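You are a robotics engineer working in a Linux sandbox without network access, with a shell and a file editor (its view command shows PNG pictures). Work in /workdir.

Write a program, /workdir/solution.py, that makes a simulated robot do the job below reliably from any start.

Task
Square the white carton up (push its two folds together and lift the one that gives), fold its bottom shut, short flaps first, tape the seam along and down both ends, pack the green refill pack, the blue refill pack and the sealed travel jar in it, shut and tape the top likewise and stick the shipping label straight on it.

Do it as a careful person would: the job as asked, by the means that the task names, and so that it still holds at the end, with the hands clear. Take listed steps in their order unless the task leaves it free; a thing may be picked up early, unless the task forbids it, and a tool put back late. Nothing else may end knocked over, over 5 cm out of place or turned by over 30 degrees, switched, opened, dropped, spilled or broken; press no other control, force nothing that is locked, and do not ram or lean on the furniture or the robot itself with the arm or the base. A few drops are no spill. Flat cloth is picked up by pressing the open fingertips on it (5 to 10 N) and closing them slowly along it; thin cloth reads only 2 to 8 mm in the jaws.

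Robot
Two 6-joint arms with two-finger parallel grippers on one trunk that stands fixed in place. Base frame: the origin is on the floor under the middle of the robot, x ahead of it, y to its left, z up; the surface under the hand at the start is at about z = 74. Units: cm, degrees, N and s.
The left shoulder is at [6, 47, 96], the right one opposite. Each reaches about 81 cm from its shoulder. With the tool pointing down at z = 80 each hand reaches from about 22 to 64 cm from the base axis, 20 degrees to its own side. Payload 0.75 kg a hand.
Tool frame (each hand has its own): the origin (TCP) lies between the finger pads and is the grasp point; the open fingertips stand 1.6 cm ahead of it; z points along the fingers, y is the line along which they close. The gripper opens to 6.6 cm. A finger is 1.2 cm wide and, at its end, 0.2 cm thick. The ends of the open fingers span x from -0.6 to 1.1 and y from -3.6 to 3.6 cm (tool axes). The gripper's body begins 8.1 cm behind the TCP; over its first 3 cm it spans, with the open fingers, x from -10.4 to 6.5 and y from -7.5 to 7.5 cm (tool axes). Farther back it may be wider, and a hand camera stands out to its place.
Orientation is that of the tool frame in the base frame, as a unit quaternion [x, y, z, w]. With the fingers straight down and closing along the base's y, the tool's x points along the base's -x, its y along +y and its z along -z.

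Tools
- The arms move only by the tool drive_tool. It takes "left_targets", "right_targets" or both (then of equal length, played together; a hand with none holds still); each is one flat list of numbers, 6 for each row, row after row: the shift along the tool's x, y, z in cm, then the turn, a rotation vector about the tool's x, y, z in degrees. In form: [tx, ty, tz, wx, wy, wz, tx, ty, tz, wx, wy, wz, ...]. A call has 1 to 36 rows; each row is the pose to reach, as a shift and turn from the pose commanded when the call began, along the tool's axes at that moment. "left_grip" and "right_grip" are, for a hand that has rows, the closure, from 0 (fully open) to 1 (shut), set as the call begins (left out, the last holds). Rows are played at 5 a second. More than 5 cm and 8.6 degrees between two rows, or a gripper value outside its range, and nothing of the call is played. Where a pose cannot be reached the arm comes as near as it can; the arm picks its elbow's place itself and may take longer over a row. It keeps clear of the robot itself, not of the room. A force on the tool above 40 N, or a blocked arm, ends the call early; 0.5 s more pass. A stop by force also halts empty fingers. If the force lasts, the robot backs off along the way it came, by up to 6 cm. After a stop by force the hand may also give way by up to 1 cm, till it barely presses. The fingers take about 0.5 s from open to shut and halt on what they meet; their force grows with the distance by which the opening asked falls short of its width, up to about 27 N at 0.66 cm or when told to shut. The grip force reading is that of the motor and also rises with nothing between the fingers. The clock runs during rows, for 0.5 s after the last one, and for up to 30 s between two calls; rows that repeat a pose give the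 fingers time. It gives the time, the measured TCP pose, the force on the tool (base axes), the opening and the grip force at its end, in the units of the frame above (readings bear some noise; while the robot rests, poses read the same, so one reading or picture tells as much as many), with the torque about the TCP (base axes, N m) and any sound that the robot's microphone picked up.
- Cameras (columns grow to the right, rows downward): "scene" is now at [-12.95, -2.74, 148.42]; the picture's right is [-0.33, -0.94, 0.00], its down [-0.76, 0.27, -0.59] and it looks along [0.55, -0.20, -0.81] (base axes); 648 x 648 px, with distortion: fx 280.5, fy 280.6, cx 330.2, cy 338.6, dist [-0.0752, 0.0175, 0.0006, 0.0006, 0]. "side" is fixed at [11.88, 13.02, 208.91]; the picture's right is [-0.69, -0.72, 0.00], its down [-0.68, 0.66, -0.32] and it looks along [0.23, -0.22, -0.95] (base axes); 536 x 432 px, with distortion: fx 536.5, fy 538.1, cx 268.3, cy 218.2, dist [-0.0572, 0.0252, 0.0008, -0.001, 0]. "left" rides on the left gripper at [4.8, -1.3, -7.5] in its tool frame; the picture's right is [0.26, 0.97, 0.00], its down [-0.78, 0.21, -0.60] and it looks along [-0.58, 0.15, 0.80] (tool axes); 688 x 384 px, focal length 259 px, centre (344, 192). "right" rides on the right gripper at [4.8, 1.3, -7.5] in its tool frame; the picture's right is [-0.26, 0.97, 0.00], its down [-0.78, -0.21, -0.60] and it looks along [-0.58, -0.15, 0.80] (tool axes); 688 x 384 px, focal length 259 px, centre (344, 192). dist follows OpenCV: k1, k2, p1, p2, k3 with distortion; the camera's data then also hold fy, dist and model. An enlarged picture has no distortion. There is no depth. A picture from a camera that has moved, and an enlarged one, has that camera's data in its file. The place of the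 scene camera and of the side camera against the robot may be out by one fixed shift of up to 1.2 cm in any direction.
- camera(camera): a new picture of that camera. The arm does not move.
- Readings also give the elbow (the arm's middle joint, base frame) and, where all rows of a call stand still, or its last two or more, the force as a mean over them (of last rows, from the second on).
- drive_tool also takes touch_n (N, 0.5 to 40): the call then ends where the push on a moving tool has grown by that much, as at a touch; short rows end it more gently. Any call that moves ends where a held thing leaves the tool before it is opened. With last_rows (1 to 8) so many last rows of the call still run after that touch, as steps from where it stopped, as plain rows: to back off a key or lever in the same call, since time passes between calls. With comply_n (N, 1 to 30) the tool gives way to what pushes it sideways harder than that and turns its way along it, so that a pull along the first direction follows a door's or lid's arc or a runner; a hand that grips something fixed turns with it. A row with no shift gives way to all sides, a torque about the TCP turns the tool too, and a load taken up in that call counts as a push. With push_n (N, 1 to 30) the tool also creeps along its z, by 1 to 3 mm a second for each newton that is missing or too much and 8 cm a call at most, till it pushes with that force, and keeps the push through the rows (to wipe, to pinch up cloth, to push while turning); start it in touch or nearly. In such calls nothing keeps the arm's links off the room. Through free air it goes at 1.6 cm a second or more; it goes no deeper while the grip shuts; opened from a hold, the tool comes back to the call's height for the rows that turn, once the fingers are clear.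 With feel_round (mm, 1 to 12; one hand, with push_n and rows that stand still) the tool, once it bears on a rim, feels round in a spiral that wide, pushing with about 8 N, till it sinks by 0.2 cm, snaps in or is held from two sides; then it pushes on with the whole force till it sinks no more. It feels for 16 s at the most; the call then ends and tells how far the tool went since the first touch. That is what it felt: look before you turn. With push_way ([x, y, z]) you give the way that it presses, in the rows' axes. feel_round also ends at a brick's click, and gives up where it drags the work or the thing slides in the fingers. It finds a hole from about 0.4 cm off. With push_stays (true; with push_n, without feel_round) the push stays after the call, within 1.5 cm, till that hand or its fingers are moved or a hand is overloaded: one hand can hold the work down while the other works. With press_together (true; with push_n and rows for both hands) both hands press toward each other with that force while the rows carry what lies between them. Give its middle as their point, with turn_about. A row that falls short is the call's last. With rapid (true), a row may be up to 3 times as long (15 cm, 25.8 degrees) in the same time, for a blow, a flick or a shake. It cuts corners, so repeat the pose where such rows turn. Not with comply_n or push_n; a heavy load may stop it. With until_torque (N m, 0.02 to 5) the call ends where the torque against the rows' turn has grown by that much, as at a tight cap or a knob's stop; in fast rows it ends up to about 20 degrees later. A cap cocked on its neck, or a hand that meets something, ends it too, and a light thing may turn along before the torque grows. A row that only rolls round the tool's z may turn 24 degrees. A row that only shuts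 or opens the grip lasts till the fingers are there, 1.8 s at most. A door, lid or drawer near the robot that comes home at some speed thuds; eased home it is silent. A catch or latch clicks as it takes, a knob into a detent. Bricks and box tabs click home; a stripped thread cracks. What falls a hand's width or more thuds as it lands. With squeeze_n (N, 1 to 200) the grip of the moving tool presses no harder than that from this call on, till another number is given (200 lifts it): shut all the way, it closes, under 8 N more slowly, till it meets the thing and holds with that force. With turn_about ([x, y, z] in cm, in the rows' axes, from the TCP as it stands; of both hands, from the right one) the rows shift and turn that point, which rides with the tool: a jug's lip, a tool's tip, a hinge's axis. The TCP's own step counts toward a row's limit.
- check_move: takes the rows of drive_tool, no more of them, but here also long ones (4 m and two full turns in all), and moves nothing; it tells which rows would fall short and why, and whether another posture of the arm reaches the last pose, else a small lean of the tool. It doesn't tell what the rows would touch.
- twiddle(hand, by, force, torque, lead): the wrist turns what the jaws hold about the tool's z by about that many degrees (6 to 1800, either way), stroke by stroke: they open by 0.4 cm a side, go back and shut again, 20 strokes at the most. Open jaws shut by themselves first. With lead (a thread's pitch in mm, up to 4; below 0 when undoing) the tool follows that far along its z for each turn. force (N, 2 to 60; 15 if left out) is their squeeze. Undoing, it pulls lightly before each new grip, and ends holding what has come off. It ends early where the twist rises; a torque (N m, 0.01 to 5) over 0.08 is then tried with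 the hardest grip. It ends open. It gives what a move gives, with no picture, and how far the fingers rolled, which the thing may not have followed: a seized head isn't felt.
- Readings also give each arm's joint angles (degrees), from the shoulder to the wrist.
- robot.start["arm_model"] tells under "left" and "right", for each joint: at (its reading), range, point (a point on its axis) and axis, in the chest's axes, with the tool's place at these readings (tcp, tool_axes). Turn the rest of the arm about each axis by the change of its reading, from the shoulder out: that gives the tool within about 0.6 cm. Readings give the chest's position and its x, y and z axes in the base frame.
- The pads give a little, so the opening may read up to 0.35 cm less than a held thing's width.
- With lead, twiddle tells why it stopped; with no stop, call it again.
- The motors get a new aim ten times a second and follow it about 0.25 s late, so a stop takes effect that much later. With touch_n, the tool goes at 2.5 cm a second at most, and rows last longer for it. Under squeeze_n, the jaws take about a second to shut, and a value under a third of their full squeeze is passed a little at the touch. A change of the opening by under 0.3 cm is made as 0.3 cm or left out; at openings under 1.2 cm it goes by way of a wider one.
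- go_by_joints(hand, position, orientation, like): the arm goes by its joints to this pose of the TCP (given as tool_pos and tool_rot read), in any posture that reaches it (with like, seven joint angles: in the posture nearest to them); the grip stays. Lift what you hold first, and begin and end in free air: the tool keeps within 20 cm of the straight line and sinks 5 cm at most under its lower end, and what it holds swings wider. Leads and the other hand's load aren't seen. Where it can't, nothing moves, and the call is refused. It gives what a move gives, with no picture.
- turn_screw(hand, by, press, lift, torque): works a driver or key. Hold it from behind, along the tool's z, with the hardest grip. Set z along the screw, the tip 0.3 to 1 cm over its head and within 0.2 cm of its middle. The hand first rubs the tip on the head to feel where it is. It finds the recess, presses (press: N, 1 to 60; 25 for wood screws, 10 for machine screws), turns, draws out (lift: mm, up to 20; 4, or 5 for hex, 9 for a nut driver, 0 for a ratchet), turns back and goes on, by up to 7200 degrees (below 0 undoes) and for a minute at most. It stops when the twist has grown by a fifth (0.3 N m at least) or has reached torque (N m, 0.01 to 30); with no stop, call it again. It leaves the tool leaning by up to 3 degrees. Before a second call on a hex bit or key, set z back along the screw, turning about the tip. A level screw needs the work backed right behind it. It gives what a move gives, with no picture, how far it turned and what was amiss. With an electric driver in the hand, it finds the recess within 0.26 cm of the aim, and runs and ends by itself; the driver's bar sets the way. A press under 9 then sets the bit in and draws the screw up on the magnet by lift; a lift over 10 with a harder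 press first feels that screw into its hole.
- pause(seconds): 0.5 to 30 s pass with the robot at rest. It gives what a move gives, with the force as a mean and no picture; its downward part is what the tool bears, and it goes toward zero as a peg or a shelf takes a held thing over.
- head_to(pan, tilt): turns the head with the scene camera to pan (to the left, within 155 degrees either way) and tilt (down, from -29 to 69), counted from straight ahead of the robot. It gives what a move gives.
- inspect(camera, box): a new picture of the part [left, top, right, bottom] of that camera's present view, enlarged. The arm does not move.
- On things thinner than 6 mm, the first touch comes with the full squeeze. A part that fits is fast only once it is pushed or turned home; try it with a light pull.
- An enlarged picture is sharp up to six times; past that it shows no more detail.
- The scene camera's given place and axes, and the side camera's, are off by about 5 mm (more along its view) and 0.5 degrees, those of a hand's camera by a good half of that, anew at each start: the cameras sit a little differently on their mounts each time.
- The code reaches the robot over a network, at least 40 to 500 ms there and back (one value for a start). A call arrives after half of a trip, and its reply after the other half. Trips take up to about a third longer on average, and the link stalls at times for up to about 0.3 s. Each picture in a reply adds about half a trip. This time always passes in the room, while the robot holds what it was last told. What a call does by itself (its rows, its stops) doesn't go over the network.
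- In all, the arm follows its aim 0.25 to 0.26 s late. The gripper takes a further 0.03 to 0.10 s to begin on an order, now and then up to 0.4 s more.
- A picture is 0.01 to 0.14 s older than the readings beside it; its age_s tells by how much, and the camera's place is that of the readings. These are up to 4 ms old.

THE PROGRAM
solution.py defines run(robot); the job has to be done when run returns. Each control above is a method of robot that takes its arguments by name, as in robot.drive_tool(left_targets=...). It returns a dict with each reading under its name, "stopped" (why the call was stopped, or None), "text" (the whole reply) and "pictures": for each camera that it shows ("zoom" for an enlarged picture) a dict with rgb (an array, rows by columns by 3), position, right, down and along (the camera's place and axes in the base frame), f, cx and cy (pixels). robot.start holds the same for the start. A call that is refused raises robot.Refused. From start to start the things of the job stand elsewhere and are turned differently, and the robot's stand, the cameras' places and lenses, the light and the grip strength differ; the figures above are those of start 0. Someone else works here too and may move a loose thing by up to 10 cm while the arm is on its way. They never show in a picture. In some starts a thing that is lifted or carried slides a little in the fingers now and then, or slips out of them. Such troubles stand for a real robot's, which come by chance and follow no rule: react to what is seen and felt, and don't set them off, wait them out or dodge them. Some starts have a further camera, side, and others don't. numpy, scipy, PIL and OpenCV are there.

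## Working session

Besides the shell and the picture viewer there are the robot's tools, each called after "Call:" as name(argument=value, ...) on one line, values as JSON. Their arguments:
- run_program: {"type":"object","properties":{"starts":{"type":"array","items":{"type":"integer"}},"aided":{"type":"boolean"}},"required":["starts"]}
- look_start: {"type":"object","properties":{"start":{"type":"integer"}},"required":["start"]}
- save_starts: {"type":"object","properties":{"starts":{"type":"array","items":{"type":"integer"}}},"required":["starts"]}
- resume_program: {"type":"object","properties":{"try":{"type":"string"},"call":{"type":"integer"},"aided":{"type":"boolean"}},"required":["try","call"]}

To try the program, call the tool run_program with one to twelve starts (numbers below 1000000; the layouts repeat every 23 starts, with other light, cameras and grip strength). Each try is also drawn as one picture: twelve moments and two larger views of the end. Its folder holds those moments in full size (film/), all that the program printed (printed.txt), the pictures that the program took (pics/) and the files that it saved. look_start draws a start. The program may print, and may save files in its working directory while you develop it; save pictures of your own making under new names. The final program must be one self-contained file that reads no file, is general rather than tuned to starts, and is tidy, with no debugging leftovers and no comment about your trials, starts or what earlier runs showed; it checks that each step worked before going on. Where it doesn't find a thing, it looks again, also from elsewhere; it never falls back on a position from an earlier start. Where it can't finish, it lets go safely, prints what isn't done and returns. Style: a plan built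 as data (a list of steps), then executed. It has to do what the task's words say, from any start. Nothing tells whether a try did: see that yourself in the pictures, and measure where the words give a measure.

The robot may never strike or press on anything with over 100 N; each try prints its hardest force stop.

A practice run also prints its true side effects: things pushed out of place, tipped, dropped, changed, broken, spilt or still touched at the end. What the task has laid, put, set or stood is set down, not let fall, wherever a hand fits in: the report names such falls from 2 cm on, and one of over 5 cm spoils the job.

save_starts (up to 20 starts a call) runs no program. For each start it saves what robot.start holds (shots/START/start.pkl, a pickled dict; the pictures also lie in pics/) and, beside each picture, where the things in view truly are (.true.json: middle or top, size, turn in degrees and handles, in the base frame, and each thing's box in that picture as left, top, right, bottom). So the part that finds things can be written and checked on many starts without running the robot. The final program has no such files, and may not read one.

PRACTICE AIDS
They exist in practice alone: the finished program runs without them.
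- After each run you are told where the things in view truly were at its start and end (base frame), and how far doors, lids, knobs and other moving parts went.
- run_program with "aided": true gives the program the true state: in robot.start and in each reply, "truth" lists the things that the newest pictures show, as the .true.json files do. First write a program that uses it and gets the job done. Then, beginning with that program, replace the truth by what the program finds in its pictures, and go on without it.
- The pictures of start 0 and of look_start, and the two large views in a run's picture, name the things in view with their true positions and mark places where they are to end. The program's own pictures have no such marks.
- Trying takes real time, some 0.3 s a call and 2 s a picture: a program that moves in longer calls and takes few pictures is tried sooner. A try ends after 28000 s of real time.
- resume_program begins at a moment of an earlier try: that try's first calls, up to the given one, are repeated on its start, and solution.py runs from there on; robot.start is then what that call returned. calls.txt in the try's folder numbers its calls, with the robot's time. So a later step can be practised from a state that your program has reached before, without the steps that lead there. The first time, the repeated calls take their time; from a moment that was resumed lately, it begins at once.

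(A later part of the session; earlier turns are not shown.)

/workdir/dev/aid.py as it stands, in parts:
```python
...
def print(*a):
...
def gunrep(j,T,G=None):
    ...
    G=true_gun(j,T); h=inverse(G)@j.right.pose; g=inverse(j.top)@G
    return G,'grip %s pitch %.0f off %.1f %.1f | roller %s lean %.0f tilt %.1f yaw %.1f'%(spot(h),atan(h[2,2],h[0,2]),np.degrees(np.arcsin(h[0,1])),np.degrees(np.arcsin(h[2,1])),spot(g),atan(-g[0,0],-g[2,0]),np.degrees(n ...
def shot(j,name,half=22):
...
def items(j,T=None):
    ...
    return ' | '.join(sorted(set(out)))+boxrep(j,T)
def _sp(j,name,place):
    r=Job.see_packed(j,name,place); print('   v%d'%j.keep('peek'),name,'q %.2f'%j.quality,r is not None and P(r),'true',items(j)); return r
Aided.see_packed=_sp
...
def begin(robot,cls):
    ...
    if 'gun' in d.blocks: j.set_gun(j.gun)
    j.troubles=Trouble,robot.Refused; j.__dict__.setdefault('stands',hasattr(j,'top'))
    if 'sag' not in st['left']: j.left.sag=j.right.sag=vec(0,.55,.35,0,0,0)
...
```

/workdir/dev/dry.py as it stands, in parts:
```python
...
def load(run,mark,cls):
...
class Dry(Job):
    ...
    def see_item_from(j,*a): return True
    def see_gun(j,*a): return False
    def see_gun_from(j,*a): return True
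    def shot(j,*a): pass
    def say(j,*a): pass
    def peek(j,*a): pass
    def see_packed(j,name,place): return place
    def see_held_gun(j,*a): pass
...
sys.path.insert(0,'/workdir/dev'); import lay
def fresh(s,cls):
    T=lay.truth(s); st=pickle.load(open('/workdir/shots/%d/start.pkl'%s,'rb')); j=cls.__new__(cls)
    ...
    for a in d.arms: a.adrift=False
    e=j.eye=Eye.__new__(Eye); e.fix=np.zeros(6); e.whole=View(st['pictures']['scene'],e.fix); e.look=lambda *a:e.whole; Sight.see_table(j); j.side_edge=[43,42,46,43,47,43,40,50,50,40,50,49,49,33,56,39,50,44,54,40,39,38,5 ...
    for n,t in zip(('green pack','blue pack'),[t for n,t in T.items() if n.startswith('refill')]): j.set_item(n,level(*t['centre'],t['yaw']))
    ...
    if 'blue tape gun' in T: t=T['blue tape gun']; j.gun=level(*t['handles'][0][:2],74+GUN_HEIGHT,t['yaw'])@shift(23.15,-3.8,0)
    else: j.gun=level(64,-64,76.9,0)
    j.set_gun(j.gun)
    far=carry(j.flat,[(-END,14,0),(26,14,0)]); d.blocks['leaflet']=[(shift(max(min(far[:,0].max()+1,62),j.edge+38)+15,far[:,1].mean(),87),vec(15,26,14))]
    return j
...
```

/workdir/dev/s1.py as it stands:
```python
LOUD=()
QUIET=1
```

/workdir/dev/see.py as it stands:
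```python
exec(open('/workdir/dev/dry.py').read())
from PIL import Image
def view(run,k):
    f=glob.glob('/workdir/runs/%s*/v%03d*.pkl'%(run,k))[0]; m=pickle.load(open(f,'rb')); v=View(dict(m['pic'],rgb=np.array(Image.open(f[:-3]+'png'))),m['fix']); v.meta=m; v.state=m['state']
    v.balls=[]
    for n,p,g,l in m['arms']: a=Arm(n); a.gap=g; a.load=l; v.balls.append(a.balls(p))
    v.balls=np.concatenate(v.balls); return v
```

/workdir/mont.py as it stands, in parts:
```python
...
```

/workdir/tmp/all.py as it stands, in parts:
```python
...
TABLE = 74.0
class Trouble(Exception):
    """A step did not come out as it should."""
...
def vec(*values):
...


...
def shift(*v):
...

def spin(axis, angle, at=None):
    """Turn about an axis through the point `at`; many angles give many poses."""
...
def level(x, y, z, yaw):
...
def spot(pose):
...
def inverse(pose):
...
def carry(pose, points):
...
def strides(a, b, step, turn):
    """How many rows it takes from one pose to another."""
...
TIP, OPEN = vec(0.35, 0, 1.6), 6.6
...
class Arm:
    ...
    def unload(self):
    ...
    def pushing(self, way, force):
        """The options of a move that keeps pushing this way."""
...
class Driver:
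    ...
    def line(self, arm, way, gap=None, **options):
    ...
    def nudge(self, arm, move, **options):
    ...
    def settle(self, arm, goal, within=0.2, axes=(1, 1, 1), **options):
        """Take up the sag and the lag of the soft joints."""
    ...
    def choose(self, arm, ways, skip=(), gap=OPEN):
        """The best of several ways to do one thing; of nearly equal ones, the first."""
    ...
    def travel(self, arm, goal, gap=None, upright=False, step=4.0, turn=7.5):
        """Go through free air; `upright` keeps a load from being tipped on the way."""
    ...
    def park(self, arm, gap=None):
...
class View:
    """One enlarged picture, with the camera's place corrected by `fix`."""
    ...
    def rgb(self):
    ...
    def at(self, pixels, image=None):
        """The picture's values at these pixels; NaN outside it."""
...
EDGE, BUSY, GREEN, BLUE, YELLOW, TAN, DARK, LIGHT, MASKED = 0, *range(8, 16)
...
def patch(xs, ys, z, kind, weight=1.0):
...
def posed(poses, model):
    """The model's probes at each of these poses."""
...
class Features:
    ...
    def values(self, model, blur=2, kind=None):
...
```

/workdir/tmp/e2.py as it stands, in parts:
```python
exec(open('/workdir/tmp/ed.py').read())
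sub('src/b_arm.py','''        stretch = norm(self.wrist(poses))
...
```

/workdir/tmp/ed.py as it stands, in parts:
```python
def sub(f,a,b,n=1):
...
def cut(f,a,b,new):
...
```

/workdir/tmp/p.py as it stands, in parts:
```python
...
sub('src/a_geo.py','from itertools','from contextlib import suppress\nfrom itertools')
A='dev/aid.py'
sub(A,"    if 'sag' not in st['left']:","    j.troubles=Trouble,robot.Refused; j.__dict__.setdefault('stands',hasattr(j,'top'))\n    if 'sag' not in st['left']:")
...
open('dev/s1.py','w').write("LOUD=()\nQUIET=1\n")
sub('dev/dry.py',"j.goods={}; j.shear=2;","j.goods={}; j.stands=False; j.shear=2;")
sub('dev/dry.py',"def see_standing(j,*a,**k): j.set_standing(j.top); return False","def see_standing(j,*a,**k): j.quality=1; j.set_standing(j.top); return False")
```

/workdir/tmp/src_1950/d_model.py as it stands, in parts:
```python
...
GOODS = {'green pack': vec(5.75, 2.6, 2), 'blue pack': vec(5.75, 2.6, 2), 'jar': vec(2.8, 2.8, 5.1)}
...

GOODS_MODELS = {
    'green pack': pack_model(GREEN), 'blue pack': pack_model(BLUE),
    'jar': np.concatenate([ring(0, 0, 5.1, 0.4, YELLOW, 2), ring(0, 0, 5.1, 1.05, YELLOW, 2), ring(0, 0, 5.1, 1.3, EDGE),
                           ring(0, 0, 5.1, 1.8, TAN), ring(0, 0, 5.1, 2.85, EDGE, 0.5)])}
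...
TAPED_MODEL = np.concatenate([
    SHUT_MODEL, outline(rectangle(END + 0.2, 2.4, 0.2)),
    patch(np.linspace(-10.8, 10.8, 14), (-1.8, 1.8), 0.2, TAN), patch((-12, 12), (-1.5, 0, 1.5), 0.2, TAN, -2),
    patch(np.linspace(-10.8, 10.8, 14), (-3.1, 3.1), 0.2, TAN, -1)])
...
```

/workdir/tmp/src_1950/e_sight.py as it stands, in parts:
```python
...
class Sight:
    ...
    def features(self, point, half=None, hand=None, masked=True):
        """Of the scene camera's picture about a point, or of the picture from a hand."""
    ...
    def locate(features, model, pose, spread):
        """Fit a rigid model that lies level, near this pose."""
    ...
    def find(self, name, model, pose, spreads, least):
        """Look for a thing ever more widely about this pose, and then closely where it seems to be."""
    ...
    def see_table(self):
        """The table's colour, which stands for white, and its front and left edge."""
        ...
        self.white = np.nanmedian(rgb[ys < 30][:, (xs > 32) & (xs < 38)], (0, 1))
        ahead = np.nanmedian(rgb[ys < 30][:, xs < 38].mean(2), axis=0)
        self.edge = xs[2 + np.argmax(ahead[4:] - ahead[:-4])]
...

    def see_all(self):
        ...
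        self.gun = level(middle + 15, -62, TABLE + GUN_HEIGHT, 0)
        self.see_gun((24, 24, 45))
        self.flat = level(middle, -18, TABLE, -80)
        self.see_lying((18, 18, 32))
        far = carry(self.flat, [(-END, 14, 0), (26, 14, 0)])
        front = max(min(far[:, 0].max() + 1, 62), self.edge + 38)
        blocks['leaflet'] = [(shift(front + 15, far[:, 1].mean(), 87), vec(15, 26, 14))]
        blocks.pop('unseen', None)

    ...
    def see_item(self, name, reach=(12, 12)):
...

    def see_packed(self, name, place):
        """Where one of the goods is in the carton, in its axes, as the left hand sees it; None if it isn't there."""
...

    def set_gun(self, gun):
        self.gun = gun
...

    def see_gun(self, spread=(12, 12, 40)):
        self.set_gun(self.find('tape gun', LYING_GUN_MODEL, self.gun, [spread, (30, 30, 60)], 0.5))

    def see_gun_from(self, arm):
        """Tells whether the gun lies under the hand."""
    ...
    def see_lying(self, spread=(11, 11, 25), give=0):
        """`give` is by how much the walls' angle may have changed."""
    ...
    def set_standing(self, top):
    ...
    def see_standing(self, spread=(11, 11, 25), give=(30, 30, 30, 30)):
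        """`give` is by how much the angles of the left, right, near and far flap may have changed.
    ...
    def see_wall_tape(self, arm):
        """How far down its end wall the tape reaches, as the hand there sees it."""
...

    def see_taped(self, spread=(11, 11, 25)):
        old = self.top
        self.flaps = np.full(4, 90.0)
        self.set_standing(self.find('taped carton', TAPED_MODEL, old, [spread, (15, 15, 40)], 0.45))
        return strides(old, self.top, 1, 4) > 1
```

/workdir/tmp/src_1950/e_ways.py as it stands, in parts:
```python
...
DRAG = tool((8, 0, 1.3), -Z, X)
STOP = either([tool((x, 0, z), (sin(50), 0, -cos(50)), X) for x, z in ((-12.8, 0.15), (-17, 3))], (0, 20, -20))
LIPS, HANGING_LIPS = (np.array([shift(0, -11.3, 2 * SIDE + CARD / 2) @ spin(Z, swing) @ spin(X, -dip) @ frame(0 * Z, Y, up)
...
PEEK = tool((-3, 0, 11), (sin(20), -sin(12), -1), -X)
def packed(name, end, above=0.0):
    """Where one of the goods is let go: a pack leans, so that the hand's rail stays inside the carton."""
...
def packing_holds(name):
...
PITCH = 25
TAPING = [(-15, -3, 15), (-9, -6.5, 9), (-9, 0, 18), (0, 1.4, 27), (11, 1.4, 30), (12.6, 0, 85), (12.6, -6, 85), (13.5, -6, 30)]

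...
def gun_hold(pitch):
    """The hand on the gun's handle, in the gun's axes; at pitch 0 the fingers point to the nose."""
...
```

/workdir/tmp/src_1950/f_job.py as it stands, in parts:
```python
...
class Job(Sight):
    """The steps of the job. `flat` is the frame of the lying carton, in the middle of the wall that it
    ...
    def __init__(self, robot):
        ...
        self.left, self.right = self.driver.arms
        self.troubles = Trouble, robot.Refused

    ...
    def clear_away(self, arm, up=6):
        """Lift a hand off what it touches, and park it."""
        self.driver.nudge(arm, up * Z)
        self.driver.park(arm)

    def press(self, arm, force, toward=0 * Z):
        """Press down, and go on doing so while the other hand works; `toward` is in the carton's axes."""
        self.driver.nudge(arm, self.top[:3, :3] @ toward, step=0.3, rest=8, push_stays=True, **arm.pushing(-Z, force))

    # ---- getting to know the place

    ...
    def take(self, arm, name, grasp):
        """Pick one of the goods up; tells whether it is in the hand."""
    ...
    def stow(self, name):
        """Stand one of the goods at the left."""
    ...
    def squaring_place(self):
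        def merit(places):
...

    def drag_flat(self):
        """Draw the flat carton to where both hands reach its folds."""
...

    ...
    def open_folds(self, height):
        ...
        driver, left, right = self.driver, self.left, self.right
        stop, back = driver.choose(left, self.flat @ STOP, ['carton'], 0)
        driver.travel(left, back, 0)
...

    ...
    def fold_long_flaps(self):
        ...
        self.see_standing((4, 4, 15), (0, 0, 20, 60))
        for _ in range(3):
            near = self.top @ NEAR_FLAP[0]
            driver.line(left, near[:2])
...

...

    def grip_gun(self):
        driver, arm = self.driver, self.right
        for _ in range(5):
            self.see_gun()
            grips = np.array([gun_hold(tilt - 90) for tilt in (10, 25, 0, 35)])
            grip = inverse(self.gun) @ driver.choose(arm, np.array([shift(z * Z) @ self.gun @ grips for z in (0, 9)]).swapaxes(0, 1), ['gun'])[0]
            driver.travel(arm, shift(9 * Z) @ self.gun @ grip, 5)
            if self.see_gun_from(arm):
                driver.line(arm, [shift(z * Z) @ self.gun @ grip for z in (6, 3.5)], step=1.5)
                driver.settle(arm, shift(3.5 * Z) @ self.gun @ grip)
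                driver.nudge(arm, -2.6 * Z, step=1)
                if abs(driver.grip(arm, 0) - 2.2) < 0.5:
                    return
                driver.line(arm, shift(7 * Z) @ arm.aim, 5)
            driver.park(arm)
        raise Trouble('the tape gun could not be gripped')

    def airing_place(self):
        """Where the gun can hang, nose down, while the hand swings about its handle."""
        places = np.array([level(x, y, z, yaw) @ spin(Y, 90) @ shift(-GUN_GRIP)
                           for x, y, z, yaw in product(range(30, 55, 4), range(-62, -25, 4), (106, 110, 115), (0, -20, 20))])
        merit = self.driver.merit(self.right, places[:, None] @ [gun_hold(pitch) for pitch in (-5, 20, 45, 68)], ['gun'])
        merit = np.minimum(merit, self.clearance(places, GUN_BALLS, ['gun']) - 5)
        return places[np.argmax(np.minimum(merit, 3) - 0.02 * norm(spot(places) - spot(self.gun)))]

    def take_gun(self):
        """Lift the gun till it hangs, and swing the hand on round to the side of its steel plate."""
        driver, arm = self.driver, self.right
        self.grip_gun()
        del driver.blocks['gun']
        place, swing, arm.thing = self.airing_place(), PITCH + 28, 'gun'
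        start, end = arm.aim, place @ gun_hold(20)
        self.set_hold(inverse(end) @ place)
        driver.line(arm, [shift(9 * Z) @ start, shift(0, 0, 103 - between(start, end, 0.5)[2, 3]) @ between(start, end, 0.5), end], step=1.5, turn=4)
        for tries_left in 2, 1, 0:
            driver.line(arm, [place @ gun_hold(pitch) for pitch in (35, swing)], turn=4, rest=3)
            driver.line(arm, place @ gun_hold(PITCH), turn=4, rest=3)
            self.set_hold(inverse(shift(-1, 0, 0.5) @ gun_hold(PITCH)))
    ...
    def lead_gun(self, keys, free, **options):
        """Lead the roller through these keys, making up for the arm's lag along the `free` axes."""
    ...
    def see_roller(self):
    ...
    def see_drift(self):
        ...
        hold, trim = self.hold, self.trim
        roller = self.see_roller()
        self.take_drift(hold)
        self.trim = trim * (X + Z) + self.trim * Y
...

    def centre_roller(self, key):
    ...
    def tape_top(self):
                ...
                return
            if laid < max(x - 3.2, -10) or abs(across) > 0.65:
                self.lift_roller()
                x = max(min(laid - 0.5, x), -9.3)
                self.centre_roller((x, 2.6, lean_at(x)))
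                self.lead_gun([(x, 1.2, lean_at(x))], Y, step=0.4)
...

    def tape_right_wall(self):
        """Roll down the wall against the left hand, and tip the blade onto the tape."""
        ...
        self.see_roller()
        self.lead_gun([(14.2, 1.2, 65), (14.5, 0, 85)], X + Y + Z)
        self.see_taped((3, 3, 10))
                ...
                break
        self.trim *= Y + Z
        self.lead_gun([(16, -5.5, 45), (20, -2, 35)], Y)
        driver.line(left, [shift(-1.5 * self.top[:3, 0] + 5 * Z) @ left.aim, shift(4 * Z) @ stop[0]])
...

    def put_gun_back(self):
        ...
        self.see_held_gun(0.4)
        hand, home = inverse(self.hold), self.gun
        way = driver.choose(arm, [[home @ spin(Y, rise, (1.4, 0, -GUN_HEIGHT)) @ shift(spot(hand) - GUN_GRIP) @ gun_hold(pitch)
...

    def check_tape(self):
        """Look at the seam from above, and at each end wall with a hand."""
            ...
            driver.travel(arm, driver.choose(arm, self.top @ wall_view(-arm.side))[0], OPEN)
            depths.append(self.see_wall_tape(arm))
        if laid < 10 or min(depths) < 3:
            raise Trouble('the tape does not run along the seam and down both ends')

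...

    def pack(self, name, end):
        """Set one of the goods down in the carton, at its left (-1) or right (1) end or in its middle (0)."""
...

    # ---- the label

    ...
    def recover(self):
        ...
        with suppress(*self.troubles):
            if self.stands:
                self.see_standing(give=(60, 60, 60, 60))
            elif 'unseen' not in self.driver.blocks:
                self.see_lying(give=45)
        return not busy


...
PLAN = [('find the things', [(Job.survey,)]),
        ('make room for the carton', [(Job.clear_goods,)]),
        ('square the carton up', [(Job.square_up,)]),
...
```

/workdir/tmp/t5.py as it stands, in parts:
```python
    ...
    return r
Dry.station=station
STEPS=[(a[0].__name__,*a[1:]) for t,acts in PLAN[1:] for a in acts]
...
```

View /workdir/tmp/m.png

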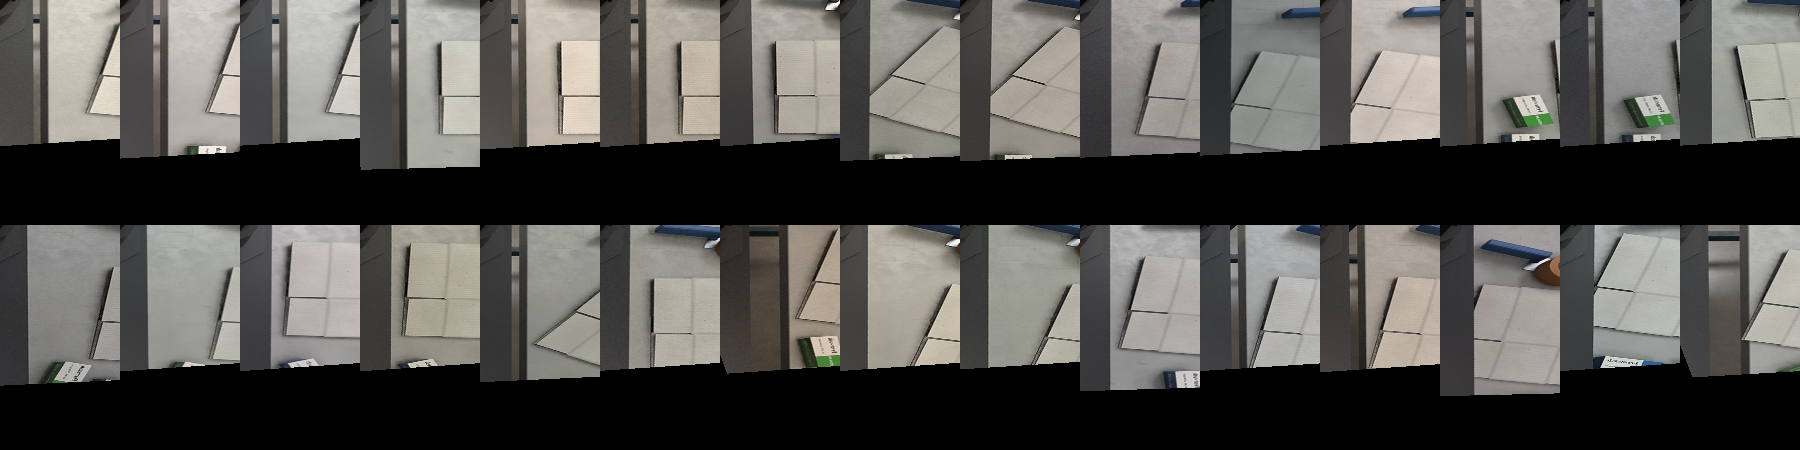

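```bash
cd /workdir; python3 mont.py tmp/m.png 4 480 shots/20/pics/*scene.png shots/18/pics/*scene.png shots/13/pics/*scene.png shots/19/pics/*scene.png; cat > tmp/t9.py <<'E'
exec(open('/workdir/dev/see.py').read())
for s in range(23):
    st=pickle.load(open('/workdir/shots/%d/start.pkl'%s,'rb')); v=View(st['pictures']['scene'],np.zeros(6)); 
    p=st['pictures']['scene']; ys=np.arange(-130,-40,1.); xs=np.arange(66,85,1.)
    pts=np.dstack(np.broadcast_arrays(xs,ys[:,None],TABLE)).reshape(-1,3); loc=(pts-v.eye)@v.axes
    px=cv2.projectPoints(loc,np.zeros(3),np.zeros(3),np.array([[p['f'],0,p['cx']],[0,p.get('fy',p['f']),p['cy']],[0,0,1.]]),np.array(p.get('dist',[0]*5),float))[0].reshape(len(ys),len(xs),2)
    g=np.nanmedian(v.at(px),1); d=np.abs(g[2:]-g[:-2]).sum(1); print(s,ys[1+np.nanargmax(d)],end='; ')
E
python3 tmp/t9.py
```

```text
(1920, 480)
0 -119.0; 1 -81.0; 2 -53.0; 3 -45.0; 4 -83.0; 5 -83.0; 6 -50.0; 7 -97.0; 8 -47.0; 9 -50.0; 10 -67.0; 11 -54.0; 12 -77.0; 13 -117.0; 14 -62.0; 15 -91.0; 16 -64.0; 17 -117.0; 18 -48.0; 19 -115.0; 20 -48.0; 21 -94.0; 22 -85.0; /workdir/tmp/t9.py:7: RuntimeWarning: All-NaN slice encountered
  g=np.nanmedian(v.at(px),1); d=np.abs(g[2:]-g[:-2]).sum(1); print(s,ys[1+np.nanargmax(d)],end='; ')
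```

View /workdir/tmp/m.png

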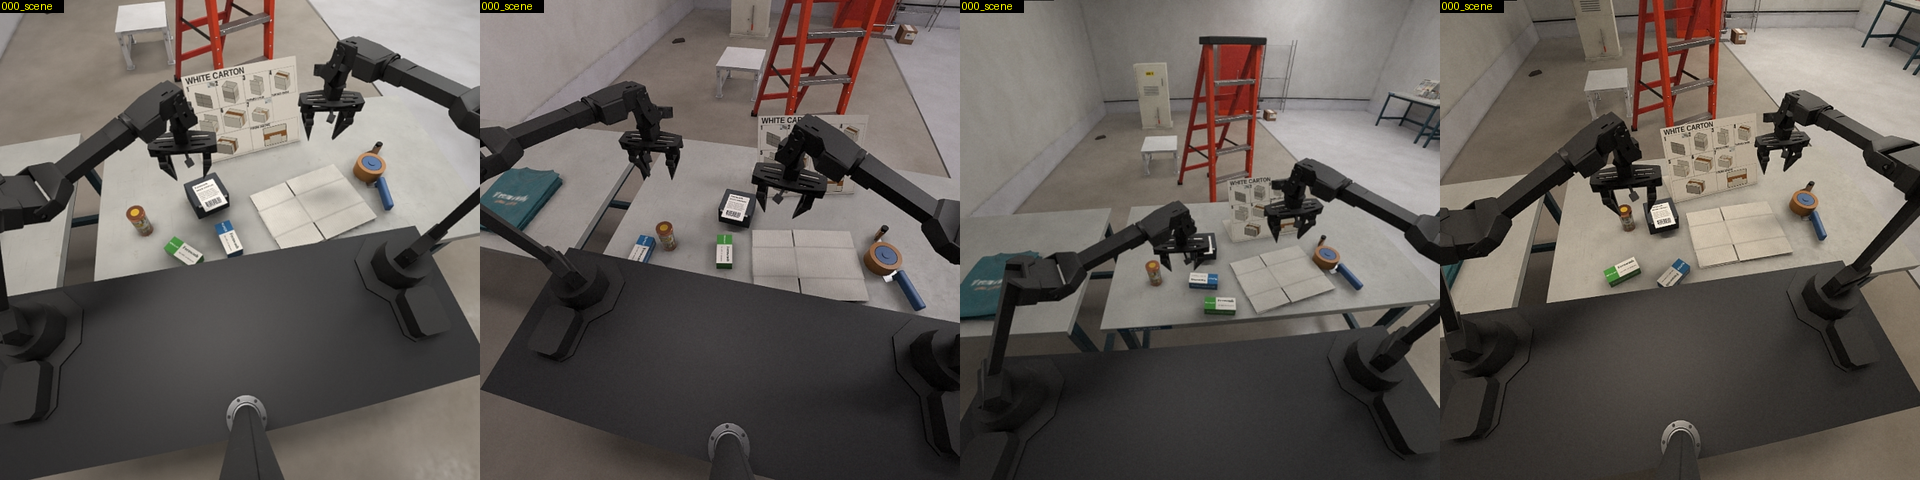

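```bash
cd /workdir; cat > tmp/e3.py <<'E'
exec(open('/workdir/tmp/ed.py').read())
J,S,W,M='src/f_job.py','src/e_sight.py','src/e_ways.py','src/d_model.py'
sub(S,"ahead = np.nanmedian(rgb[ys < 30][:, xs < 38].mean(2), axis=0)","ahead = np.nanpercentile(rgb[ys < 30][:, xs < 38].mean(2), 75, axis=0)")
sub(S,"blocks['leaflet'] = [(shift(front + 15, far[:, 1].mean(), 87), vec(15, 26, 14))]","blocks['leaflet'] = [(shift(front, far[:, 1].mean(), TABLE) @ spin(Y, 15) @ shift(15, 0, 14), vec(15, 26, 14))]")
sub(S,"        self.see_gun((24, 24, 45))\n","        self.see_gun((24, 24, 45))\n        self.gun_home = self.gun\n")
sub(S,"[spread, (30, 30, 60)], 0.5))","[spread, (30, 30, 60), (30, 45, 180)], 0.5))")
sub(S,'''    def set_gun(self, gun):''','''    def see_inside(self, name):
        """Whether the left hand sees the colour of one of the goods anywhere in the carton."""
        floor = patch(np.arange(-10, 10, 0.5), np.arange(-7, 7, 0.5), -8, GOODS_COLOURS[name])
        return self.features(carry(self.top, -8 * Z), hand=self.driver.left).values(posed(self.top, floor)).sum() > 10

    def set_gun(self, gun):''')
sub(M,"GOODS_MODELS = {","GOODS_COLOURS = {'green pack': GREEN, 'blue pack': BLUE, 'jar': YELLOW}\nGOODS_MODELS = {")
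cut(S,'    def see_taped(',None,'''    def see_taped(self, spread=(11, 11, 25)):
        old, top = self.top, self.find('taped carton', TAPED_MODEL, self.top, [spread, (15, 15, 40)], 0.45)
        self.flaps = np.full(4, 90.0)
        self.set_standing(top)
        return strides(old, top, 1, 4) > 1

    def see_carton(self):
        """Looks for the carton in whatever state it was left."""
        if not self.stands:
            return self.see_lying(give=45)
        if self.flaps.min() > 80:
            with suppress(Trouble):
                return self.see_taped()
        return self.see_standing(give=np.r_[60 * (self.flaps[:2] < 89), 60, 60])

''')
sub(W,"for x, z in ((-12.8, 0.15), (-17, 3))], (0, 20, -20))","for x, z in ((-10.2, 0.15), (-12.8, 0.15), (-17, 3))], (0, 20, -20))")
sub(J,"stop, back = driver.choose(left, self.flat @ STOP","_, stop, back = driver.choose(left, self.flat @ STOP")
sub(W,"(12.6, -6, 85), (13.5, -6, 30)]","(12.6, -7, 85), (13.5, -7, 30)]")
# gun
sub(J,'''    def drag_flat(self):''','''    def clear_gun(self):
        """Draw the tape gun to the right if it leaves too little room for the carton."""
        self.see_gun()
        gun, places, margins = self.gun, [shift(-away * Y) @ self.gun for away in (0, 8, 16)], []
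        for place in places:
            self.set_gun(place)
            self.squaring_place()
            margins.append(min(self.margin, 0.4) - 0.15 * len(margins))
            if self.margin > 0.3:
                break
        self.set_gun(gun)
        self.drag_gun(places[np.argmax(margins)])

    def drag_flat(self):''')
cut(J,'    def grip_gun(self):','    def airing_place(','''    def grip_gun(self):
        driver, arm = self.driver, self.right
        grips = np.array([gun_hold(tilt - 90) for tilt in (10, 25, 0, 35, -15, -30)])
        for _ in range(5):
            self.see_gun()
            grip = inverse(self.gun) @ driver.choose(arm, np.stack([shift(z * Z) @ self.gun @ grips for z in (0, 9)], 1), ['gun'])[0]
            driver.travel(arm, shift(9 * Z) @ self.gun @ grip, 5)
            if self.see_gun_from(arm):
                driver.line(arm, [shift(z * Z) @ self.gun @ grip for z in (6, 3.5)], step=1.5)
                driver.settle(arm, shift(3.5 * Z) @ self.gun @ grip)
                driver.nudge(arm, -2.6 * Z, step=1)
                if abs(driver.grip(arm, 0) - 2.2) < 0.5:
                    return
                driver.line(arm, shift(7 * Z) @ arm.aim, 5)
            driver.park(arm)
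        raise Trouble('the tape gun could not be gripped')

    def release_gun(self, place):
        """Let go of the gun, which should lie at this place, and look at it."""
        self.driver.grip(self.right, 5.5)
        self.right.unload()
        self.set_gun(place)
        self.clear_away(self.right, 9)
        self.see_gun()

    def drag_gun(self, place):
        """Draw the lying gun to this place by its handle, unless it lies there."""
        for tries_left in 2, 1, 0:
            if strides(place, self.gun, 3, 15) < 1:
                return
            if tries_left:
                self.grip_gun()
                self.driver.line(self.right, shift(0.5 * Z) @ place @ inverse(self.gun) @ self.right.aim, step=1, turn=3, rest=3)
                self.release_gun(place)
        raise Trouble('the tape gun does not get to its place')

''')
sub(J,"hand, home = inverse(self.hold), self.gun","hand, home = inverse(self.hold), self.gun_home")
cut(J,'''        for _ in range(3):
            driver.grip(arm, 5.5)''','    def check_tape','''        self.release_gun(home)
        self.drag_gun(home)

''')
sub(J,"            depths.append(self.see_wall_tape(arm))\n","            depths.append(self.see_wall_tape(arm))\n            driver.park(arm)\n")
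sub(J,"('make room for the carton', [(Job.clear_goods,)]),","('make room for the carton', [(Job.clear_goods,), (Job.clear_gun,)]),")
# top
sub(J,'''            if laid < max(x - 3.2, -10) or abs(across) > 0.65:
                self.lift_roller()
                x = max(min(laid - 0.5, x), -9.3)
''','''            if laid < x - 3.2 or abs(across) > 0.65:
                self.lift_roller()
                x = max(min(laid - 0.5, x), -8.3)
''')
sub(J,"                self.see_roller()\n                self.roll([x + 1, x + 2])","                self.see_roller()\n                self.roll([min(laid, x), x + 1] if holding else [min(laid, x), x + 1, x + 2])")
# right wall
cut(J,"        self.lead_gun([(14.2, 1.2, 65), (14.5, 0, 85)], X + Y + Z)","        self.trim *= Y + Z",'''        self.lead_gun([(14.2, 1.2, 65), (14.5, -1, 85)], X + Y + Z)
        self.see_taped((3, 3, 10))
        self.centre_roller((14.2, -2.6, 85))
        self.lead_gun([(13.3, -2.6, 85), (12.5, -2.6, 85)], Y)
        driver.line(right, right.aim, rest=8, **right.pushing(-self.top[:3, 0], 8))
        for depths in (-2.5, -1.7), (-3, -4.5), (-5.8, -7):
            if self.see_roller()[0] < 11.6:
                raise Trouble('the roller does not bear on the end wall')
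            self.roll_on_wall([(z, 85) for z in depths])
        for lean in 70, 55, 47, 42, 37:
            driver.heard = ''
            self.roll_on_wall([(-7, lean)])
            if 'snap' in driver.heard and lean < 55:
                break
''')
sub(J,"self.lead_gun([(16, -5.5, 45), (20, -2, 35)], Y)","self.lead_gun([(16, -6.5, 45), (20, -2, 35)], Y)")
sub(J,'''    def tape_right_wall(self):''','''    def roll_on_wall(self, keys):
        """Press the roller on the right end wall, and lead it through these heights and leans."""
        right = self.right
        for z, lean in keys:
            self.trim[0] = spot(inverse(self.top) @ right.aim @ self.hold)[0] - 13
            self.lead_gun([(13, z, lean)], Y + Z, step=0.5, rest=2, **right.pushing(-self.top[:3, 0], 8))

    def tape_right_wall(self):''')
# packing
cut(J,'    def pack(self, name, end):','    # ---- the label','''    def pick_for_packing(self, name, end):
        """Pick one of the goods up; tells the hand's pose, in the carton's axes, at which it is to be let go."""
        driver, arm, grasps = self.driver, self.left, packing_holds(name)
        for _ in range(5):
            ways = [[shift(z * Z) @ self.goods[name] @ grasp for z in (0, 8)] + [self.top @ packed(name, end, 12) @ grasps[0]]
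                    for grasp in grasps]
            if driver.merit(arm, ways, [name, 'carton']).max() < 0.3 and self.stow(name):
                continue
            grasp = inverse(self.goods[name]) @ driver.choose(arm, ways, [name, 'carton'])[0]
            if self.take(arm, name, grasp):
                return packed(name, end) @ grasps[0] @ inverse(grasp) @ inverse(self.hold)
            driver.park(arm)
            self.see_item(name)
        raise Trouble(f'the {name} could not be picked up')

    def peek(self):
        """Bring the left hand's camera over the open carton."""
        self.driver.travel(self.left, self.top @ PEEK, OPEN)
        self.see_standing(give=(0, 0, 0, 0))

    def between_packs(self):
        """The x in the middle of the room that the two packs leave."""
        self.peek()
        packs = [self.see_packed(name, end) for name, end in (('green pack', -1), ('blue pack', 1))]
        return 0 if any(pack is None for pack in packs) else np.mean([spot(pack)[0] for pack in packs])

    def lower(self, place):
        """Lower what the left hand holds onto the carton's floor; where it lands on something, step aside."""
        driver, arm = self.driver, self.left
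        for aside in 0, -0.9, 0.9, -1.8, 1.8:
            goal = self.top @ shift(aside * X) @ place
            for z in 6, 2:
                driver.line(arm, shift(spot(arm.lag) * (X + Y) + z * Z) @ goal, step=1.2)
                driver.settle(arm, shift(z * Z) @ goal, 0.25, X + Y)
            driver.nudge(arm, -3 * Z, step=0.5)
            if spot(arm.pose - goal)[2] < 1.6:
                return goal
            driver.nudge(arm, 6 * Z, step=1)
        raise Trouble(f'the {arm.thing} does not get down into the carton')

    def pack(self, name, end):
        """Set one of the goods down in the carton, at its left (-1) or right (1) end or between the others (0)."""
        driver, arm = self.driver, self.left
        if name not in driver.blocks:
            self.peek()
            if self.see_inside(name):
                return
            driver.park(arm)
            self.see_item(name)
        aside, back = shift(0 if end else self.between_packs(), 0, 0), shift(4 * min(end, 0) * X)
        place = aside @ self.pick_for_packing(name, end)
        for _ in range(4):
            driver.travel(arm, self.top @ shift(22 * Z) @ back @ place, upright=True, step=3)
            if not self.see_standing(give=(0, 0, 0, 0)):
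                break
        driver.line(arm, arm.lag @ shift(17 * Z) @ self.top @ place, step=1.2)
        driver.settle(arm, shift(17 * Z) @ self.top @ place, 0.25, X + Y)
        goal = self.lower(place)
        driver.grip(arm, OPEN)
        arm.unload()
        driver.line(arm, [shift(z * Z) @ goal for z in (4, 14)], step=1.5)
        driver.line(arm, self.top @ [shift(19 * Z) @ back @ place, PEEK])
        if self.see_packed(name, end) is None and not self.see_inside(name):
            raise Trouble(f'the {name} is not in the carton')

''')
cut(S,'    def see_packed(','    def see_inside(','''    def see_packed(self, name, end):
        """Where one of the goods is in the carton, in its axes, as the left hand sees it; None if it isn't at this end."""
        old = self.top @ level(7 * end, 1.5, GOODS[name][2] - 11.6, 90)
        new, self.quality = self.locate(self.features(spot(old), hand=self.driver.left), GOODS_MODELS[name], old,
                                        (3, 3, 0 if name == 'jar' else 180))
        return inverse(self.top) @ new if self.quality > 0.42 else None

''')
sub(J,'''        driver.park(arm)
        if thing in GOODS:
            self.see_item(thing)
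''','''        driver.park(arm)
        with suppress(Trouble):
            if thing == 'gun':
                self.see_gun()
            elif thing:
                self.see_item(thing)
''')
cut(J,'''            if self.stands:
                self.see_standing(give=(60''','        return not busy','''            if 'unseen' not in self.driver.blocks:
                self.see_carton()
''')
sub(J,"self.troubles = Trouble, robot.Refused","self.troubles = Trouble, robot.Refused, ValueError")
sub(J,"product(range(30, 55, 4), range(-62, -25, 4), (106, 110, 115), (0, -20, 20))])","product(range(30, 55, 4), range(-62, -9, 4), (106, 110, 115), (0, -20, 20))])")
# dev
D='dev/aid.py'
sub(D,"def _sp(j,name,place):\n    r=Job.see_packed(j,name,place)","def _lo(j,place):\n    n=j.driver.robot.n; g=Job.lower(j,place); print('   lowered in',j.driver.robot.n-n,'calls, off',spot(j.left.pose-g)@j.top[:3,:3],'aside',spot(inverse(j.top)@g-place),'F',j.left.force); return g\nAided.lower=_lo\ndef _sp(j,name,place):\n    r=Job.see_packed(j,name,place)")
sub(D,"'true',items(j)); return r","'inside',j.see_inside(name),'true',items(j)); return r")
sub(D,"j.troubles=Trouble,robot.Refused;","j.troubles=Trouble,robot.Refused,ValueError; j.__dict__.setdefault('gun_home',j.gun);")
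sub(D,"'grip %s pitch","'grip %s pitch")
R='dev/dry.py'
sub(R,"    def see_packed(j,name,place): return place","    def see_packed(j,name,end): return level(7*end,1.5,-9,90)")
sub(R,"    def peek(j,*a): pass\n","")
sub(R,"    else: j.gun=level(64,-64,76.9,0)\n    j.set_gun(j.gun)","    else: j.gun=level(*GUNS[s][:2],76.9,GUNS[s][2])\n    j.set_gun(j.gun); j.gun_home=j.gun")
sub(R,"def fresh(s,cls):","GUNS={0:(67.5,-66.2,-11),1:(60.8,-60.1,10),2:(55.8,-60.4,10),3:(57.8,-54.2,18),4:(64.1,-62.5,-4),5:(60,-58.5,-5),6:(70.4,-69,-5),7:(58.3,-59.2,7),8:(64.4,-56.5,20),9:(60.2,-62.7,23),10:(56,-56,5),11:(67.8,-63.1,-8),12:(55.6,-54.9,11),13:(65.7,-64.2,12),14:(56.3,-51.7,24),15:(59.8,-64.9,1),16:(62.5,-48.6,25),17:(68,-60,10),18:(51.6,-41.9,25),21:(72,-65.6,24),22:(64,-58,10)}\nEDGES=[25.5,25.4,22,22,22,22,24.7,22,21.5,22,22,25.4,22,29.8,21.5,22,25.3,29.8,22.6,22,22.6,29.8,25.4]\ndef fresh(s,cls):")
sub(R,"Sight.see_table(j); ","j.edge=EDGES[s]; ")
sub(R,"d.blocks['leaflet']=[(shift(max(min(far[:,0].max()+1,62),j.edge+38)+15,far[:,1].mean(),87),vec(15,26,14))]","d.blocks['leaflet']=[(shift(max(min(far[:,0].max()+1,62),j.edge+38),far[:,1].mean(),TABLE)@spin(Y,15)@shift(15,0,14),vec(15,26,14))]")
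sub(R,"    def see_gun(j,*a): return False","    def see_gun(j,*a): j.set_gun(j.gun)")
sub(R,"    def see_gun_from(j,*a): return True","    def see_gun_from(j,*a): return True\n    def release_gun(j,p): j.driver.robot.hold['right']=0; Job.release_gun(j,p)")
E
python3 tmp/e3.py && sed -i 's/print(.%2d e%.0f lab(%.0f %.0f).%(s,j.edge,\*spot(j.label)\[:2\]),/print("%2d e%.0f lab(%.0f %.0f)"%(s,j.edge,*spot(j.label)[:2]),getattr(j,"moved",""),/' tmp/t5.py && sed -i 's/^Dry.station=station/Dry.station=station\ndef _cg(j):\n    Job.clear_gun(j); j.moved="gun%.0f"%(j.gun[1,3]-j.gun_home[1,3])\nDry.clear_gun=_cg/' tmp/t5.py && time ./dry.sh tmp/t5.py 420
```

```text
 0 e26 lab(55 3) gun0 squar74 (40.0 -17.0 74.0 y-80) own 0.7 4r:plat0.8; closi93 (34.0 -13.0 93.7 y-90) 0l:ease0.8@0 r58 1r:ease0.8@0 r58; closi86 (35.5 -14.5 86.3 y-95) 5r:ease0.8@0 r58 
 1 e25 lab(55 9) gun0 squar74 (39.9 -17.0 74.0 y-90) 1r:gun0.7 4r:plat0.9; closi93 (33.9 -13.0 93.7 y-90) 0l:ease0.8@0 r58 1r:ease0.8@0 r58; closi86 (35.4 -14.5 86.3 y-95) 5r:ease0.9@0 r58 
 2 e22 lab(50 9) gun-8 squar74 (40.0 -17.5 74.0 y-90) 4r:plat0.9; closi86 (35.0 -13.0 86.3 y-95) 5r:ease0.6@0 r58 
 3 e22 lab(52 11) gun0 squar74 (36.5 -8.0 74.0 y-62) own 0.4 1r:gun0.8; closi86 (33.5 -13.0 86.3 y-95) 1r:plat0.9,gun0.7 2l:plat0.3 
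 4 e22 lab(47 14) gun0  
 5 e22 lab(58 10) gun0 closi86 (33.5 -13.0 86.3 y-95) 1r:plat0.9 2l:plat0.3 
 6 e25 lab(53 3) gun0 squar74 (39.2 -25.0 74.0 y-92) 0l:label0.8 4r:plat0.7,shR0.6; closi93 (33.2 -13.0 93.7 y-90) 0l:ease0.9@0 r58 
 7 e22 lab(47 9) gun-16 squar74 (39.5 -26.0 74.0 y-96) 0l:ease1.0@0 r57 4r:plat0.7; closi86 (33.5 -13.0 86.3 y-95) 1r:plat0.9,gun0.5 2l:plat0.3 
 8 e22 lab(47 15) gun0 squar74 (37.5 -14.0 74.0 y-83) 4r:plat0.7 
 9 e22 lab(53 6) gun0 squar74 (39.5 -20.0 74.0 y-88) own 0.5 1r:gun0.3 4r:plat0.7 
10 e22 lab(43 11) gun-16 squar74 (39.5 -21.0 74.0 y-75) own 0.8 4r:shR0.8; turn_86 (29.0 0.5 86.3 y-85) own 0.4 0l:ease0.5@2 r58; closi86 (33.5 -16.0 86.3 y-95) 0l:ease0.8@1 r58 1r:plat0.9,gun-0.2 2l:plat0.3 
11 e25 lab(55 11) gun0 squar74 (36.9 -14.0 74.0 y-58) own 0.3; closi93 (33.9 -13.0 93.7 y-90) 0l:ease0.8@0 r58 1r:ease0.8@0 r58; closi86 (35.4 -14.5 86.3 y-95) 5r:ease0.9@0 r58 
12 e22 lab(50 14) gun-8 closi86 (33.5 -10.0 86.3 y-95) 1r:plat0.9,gun-0.1 2l:plat0.3 5r:ease0.6@0 r58 
13 e30 lab(63 -5)    !!clear_goods[]: the goods could not be moved out of the way [1514]
14 e22 lab(56 14) gun0 closi86 (34.5 -11.5 86.3 y-95) 5r:ease0.4@0 r59 
15 e22 lab(57 2) gun0  
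16 e25 lab(58 15) gun0 closi93 (33.8 -13.0 93.7 y-90) 0l:ease0.8@0 r58 1r:ease0.9@0 r58; closi86 (35.3 -14.5 86.3 y-95) 5r:ease1.0@0 r58 
17 e30 lab(60 8) gun0 closi93 (35.3 -13.0 93.7 y-90) own 0.2 0l:ease0.5@0 r58 1r:ease0.3@0 r59 5r:ease0.6@0 r58; turn_86 (39.8 6.5 86.3 y-110) own 0.6 3l:jar0.9,blue 0.6; closi86 (36.8 -16.0 86.3 y-95) own 0.4 0l:ease0.1@1 r59 5r:ease0.2@0 r59 
18 e23 lab(47 12) gun-16 squar74 (32.3 -8.5 74.0 y-80) own -0.2 4r:plat-0.6; closi86 (34.1 -14.5 86.3 y-95) 2l:plat0.8 
19 e22 lab(49 -3) gun-8 squar74 (41.0 -28.0 74.0 y-88) own 0.1 0l:label0.3,ease0.2@2 r51 4r:plat0.7; closi86 (35.0 -16.0 86.3 y-95) own 0.6 0l:ease0.5@1 r58 
20 e23 lab(42 -0) gun-8 squar74 (38.6 -25.0 74.0 y-76) own 0.1 0l:ease0.1@1 r51 4r:plat0.1; closi93 (29.6 -13.0 93.7 y-90) own 0.7; turn_86 (28.1 0.5 86.3 y-90) own 0.2; closi86 (37.1 -17.5 86.3 y-100) own -0.4 0l:ease-0.4@1 r59 1r:plat0.2,gun0.6 6l:ease-0.5@1 r60  !!fold_short_flaps[]: the left arm cannot reach far enough [1696, 325, 292]
21 e30 lab(56 0) gun0 closi93 (35.3 -13.0 93.7 y-90) own 0.2 0l:ease0.5@0 r58 1r:ease0.3@0 r59 5r:ease0.6@0 r58; turn_86 (36.8 5.0 86.3 y-95) own 0.4 3l:green1.0; closi86 (36.8 -16.0 86.3 y-95) own 0.4 0l:ease0.1@1 r59 5r:ease0.2@0 r59; label86 (42.8 -22.0 86.3 y-55) 0l:ease0.7@1 r55 
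22 e25 lab(54 15) gun0 closi93 (33.9 -13.0 93.7 y-90) 0l:ease0.8@0 r58 1r:ease0.8@0 r58; closi86 (35.4 -14.5 86.3 y-95) 5r:ease0.9@0 r58 
real	5m7.641s
user	9m47.395s
sys	0m7.570s
```

```bash
cd /workdir; cat > tmp/e4.py <<'E'
exec(open('/workdir/tmp/ed.py').read())
J='src/f_job.py'
sub(J,'''                x = max(min(laid - 0.5, x), -8.3)
''','''                start = max(min(laid - 0.5, x), -9.3)
                x = max(start, -8.3)
''')
sub(J,"self.roll([min(laid, x), x + 1] if holding else [min(laid, x), x + 1, x + 2])","self.roll([start, start + 1, start + 2])")
E
python3 tmp/e4.py; ./dv.sh dev/s1.py
```

```text
(no output)
```

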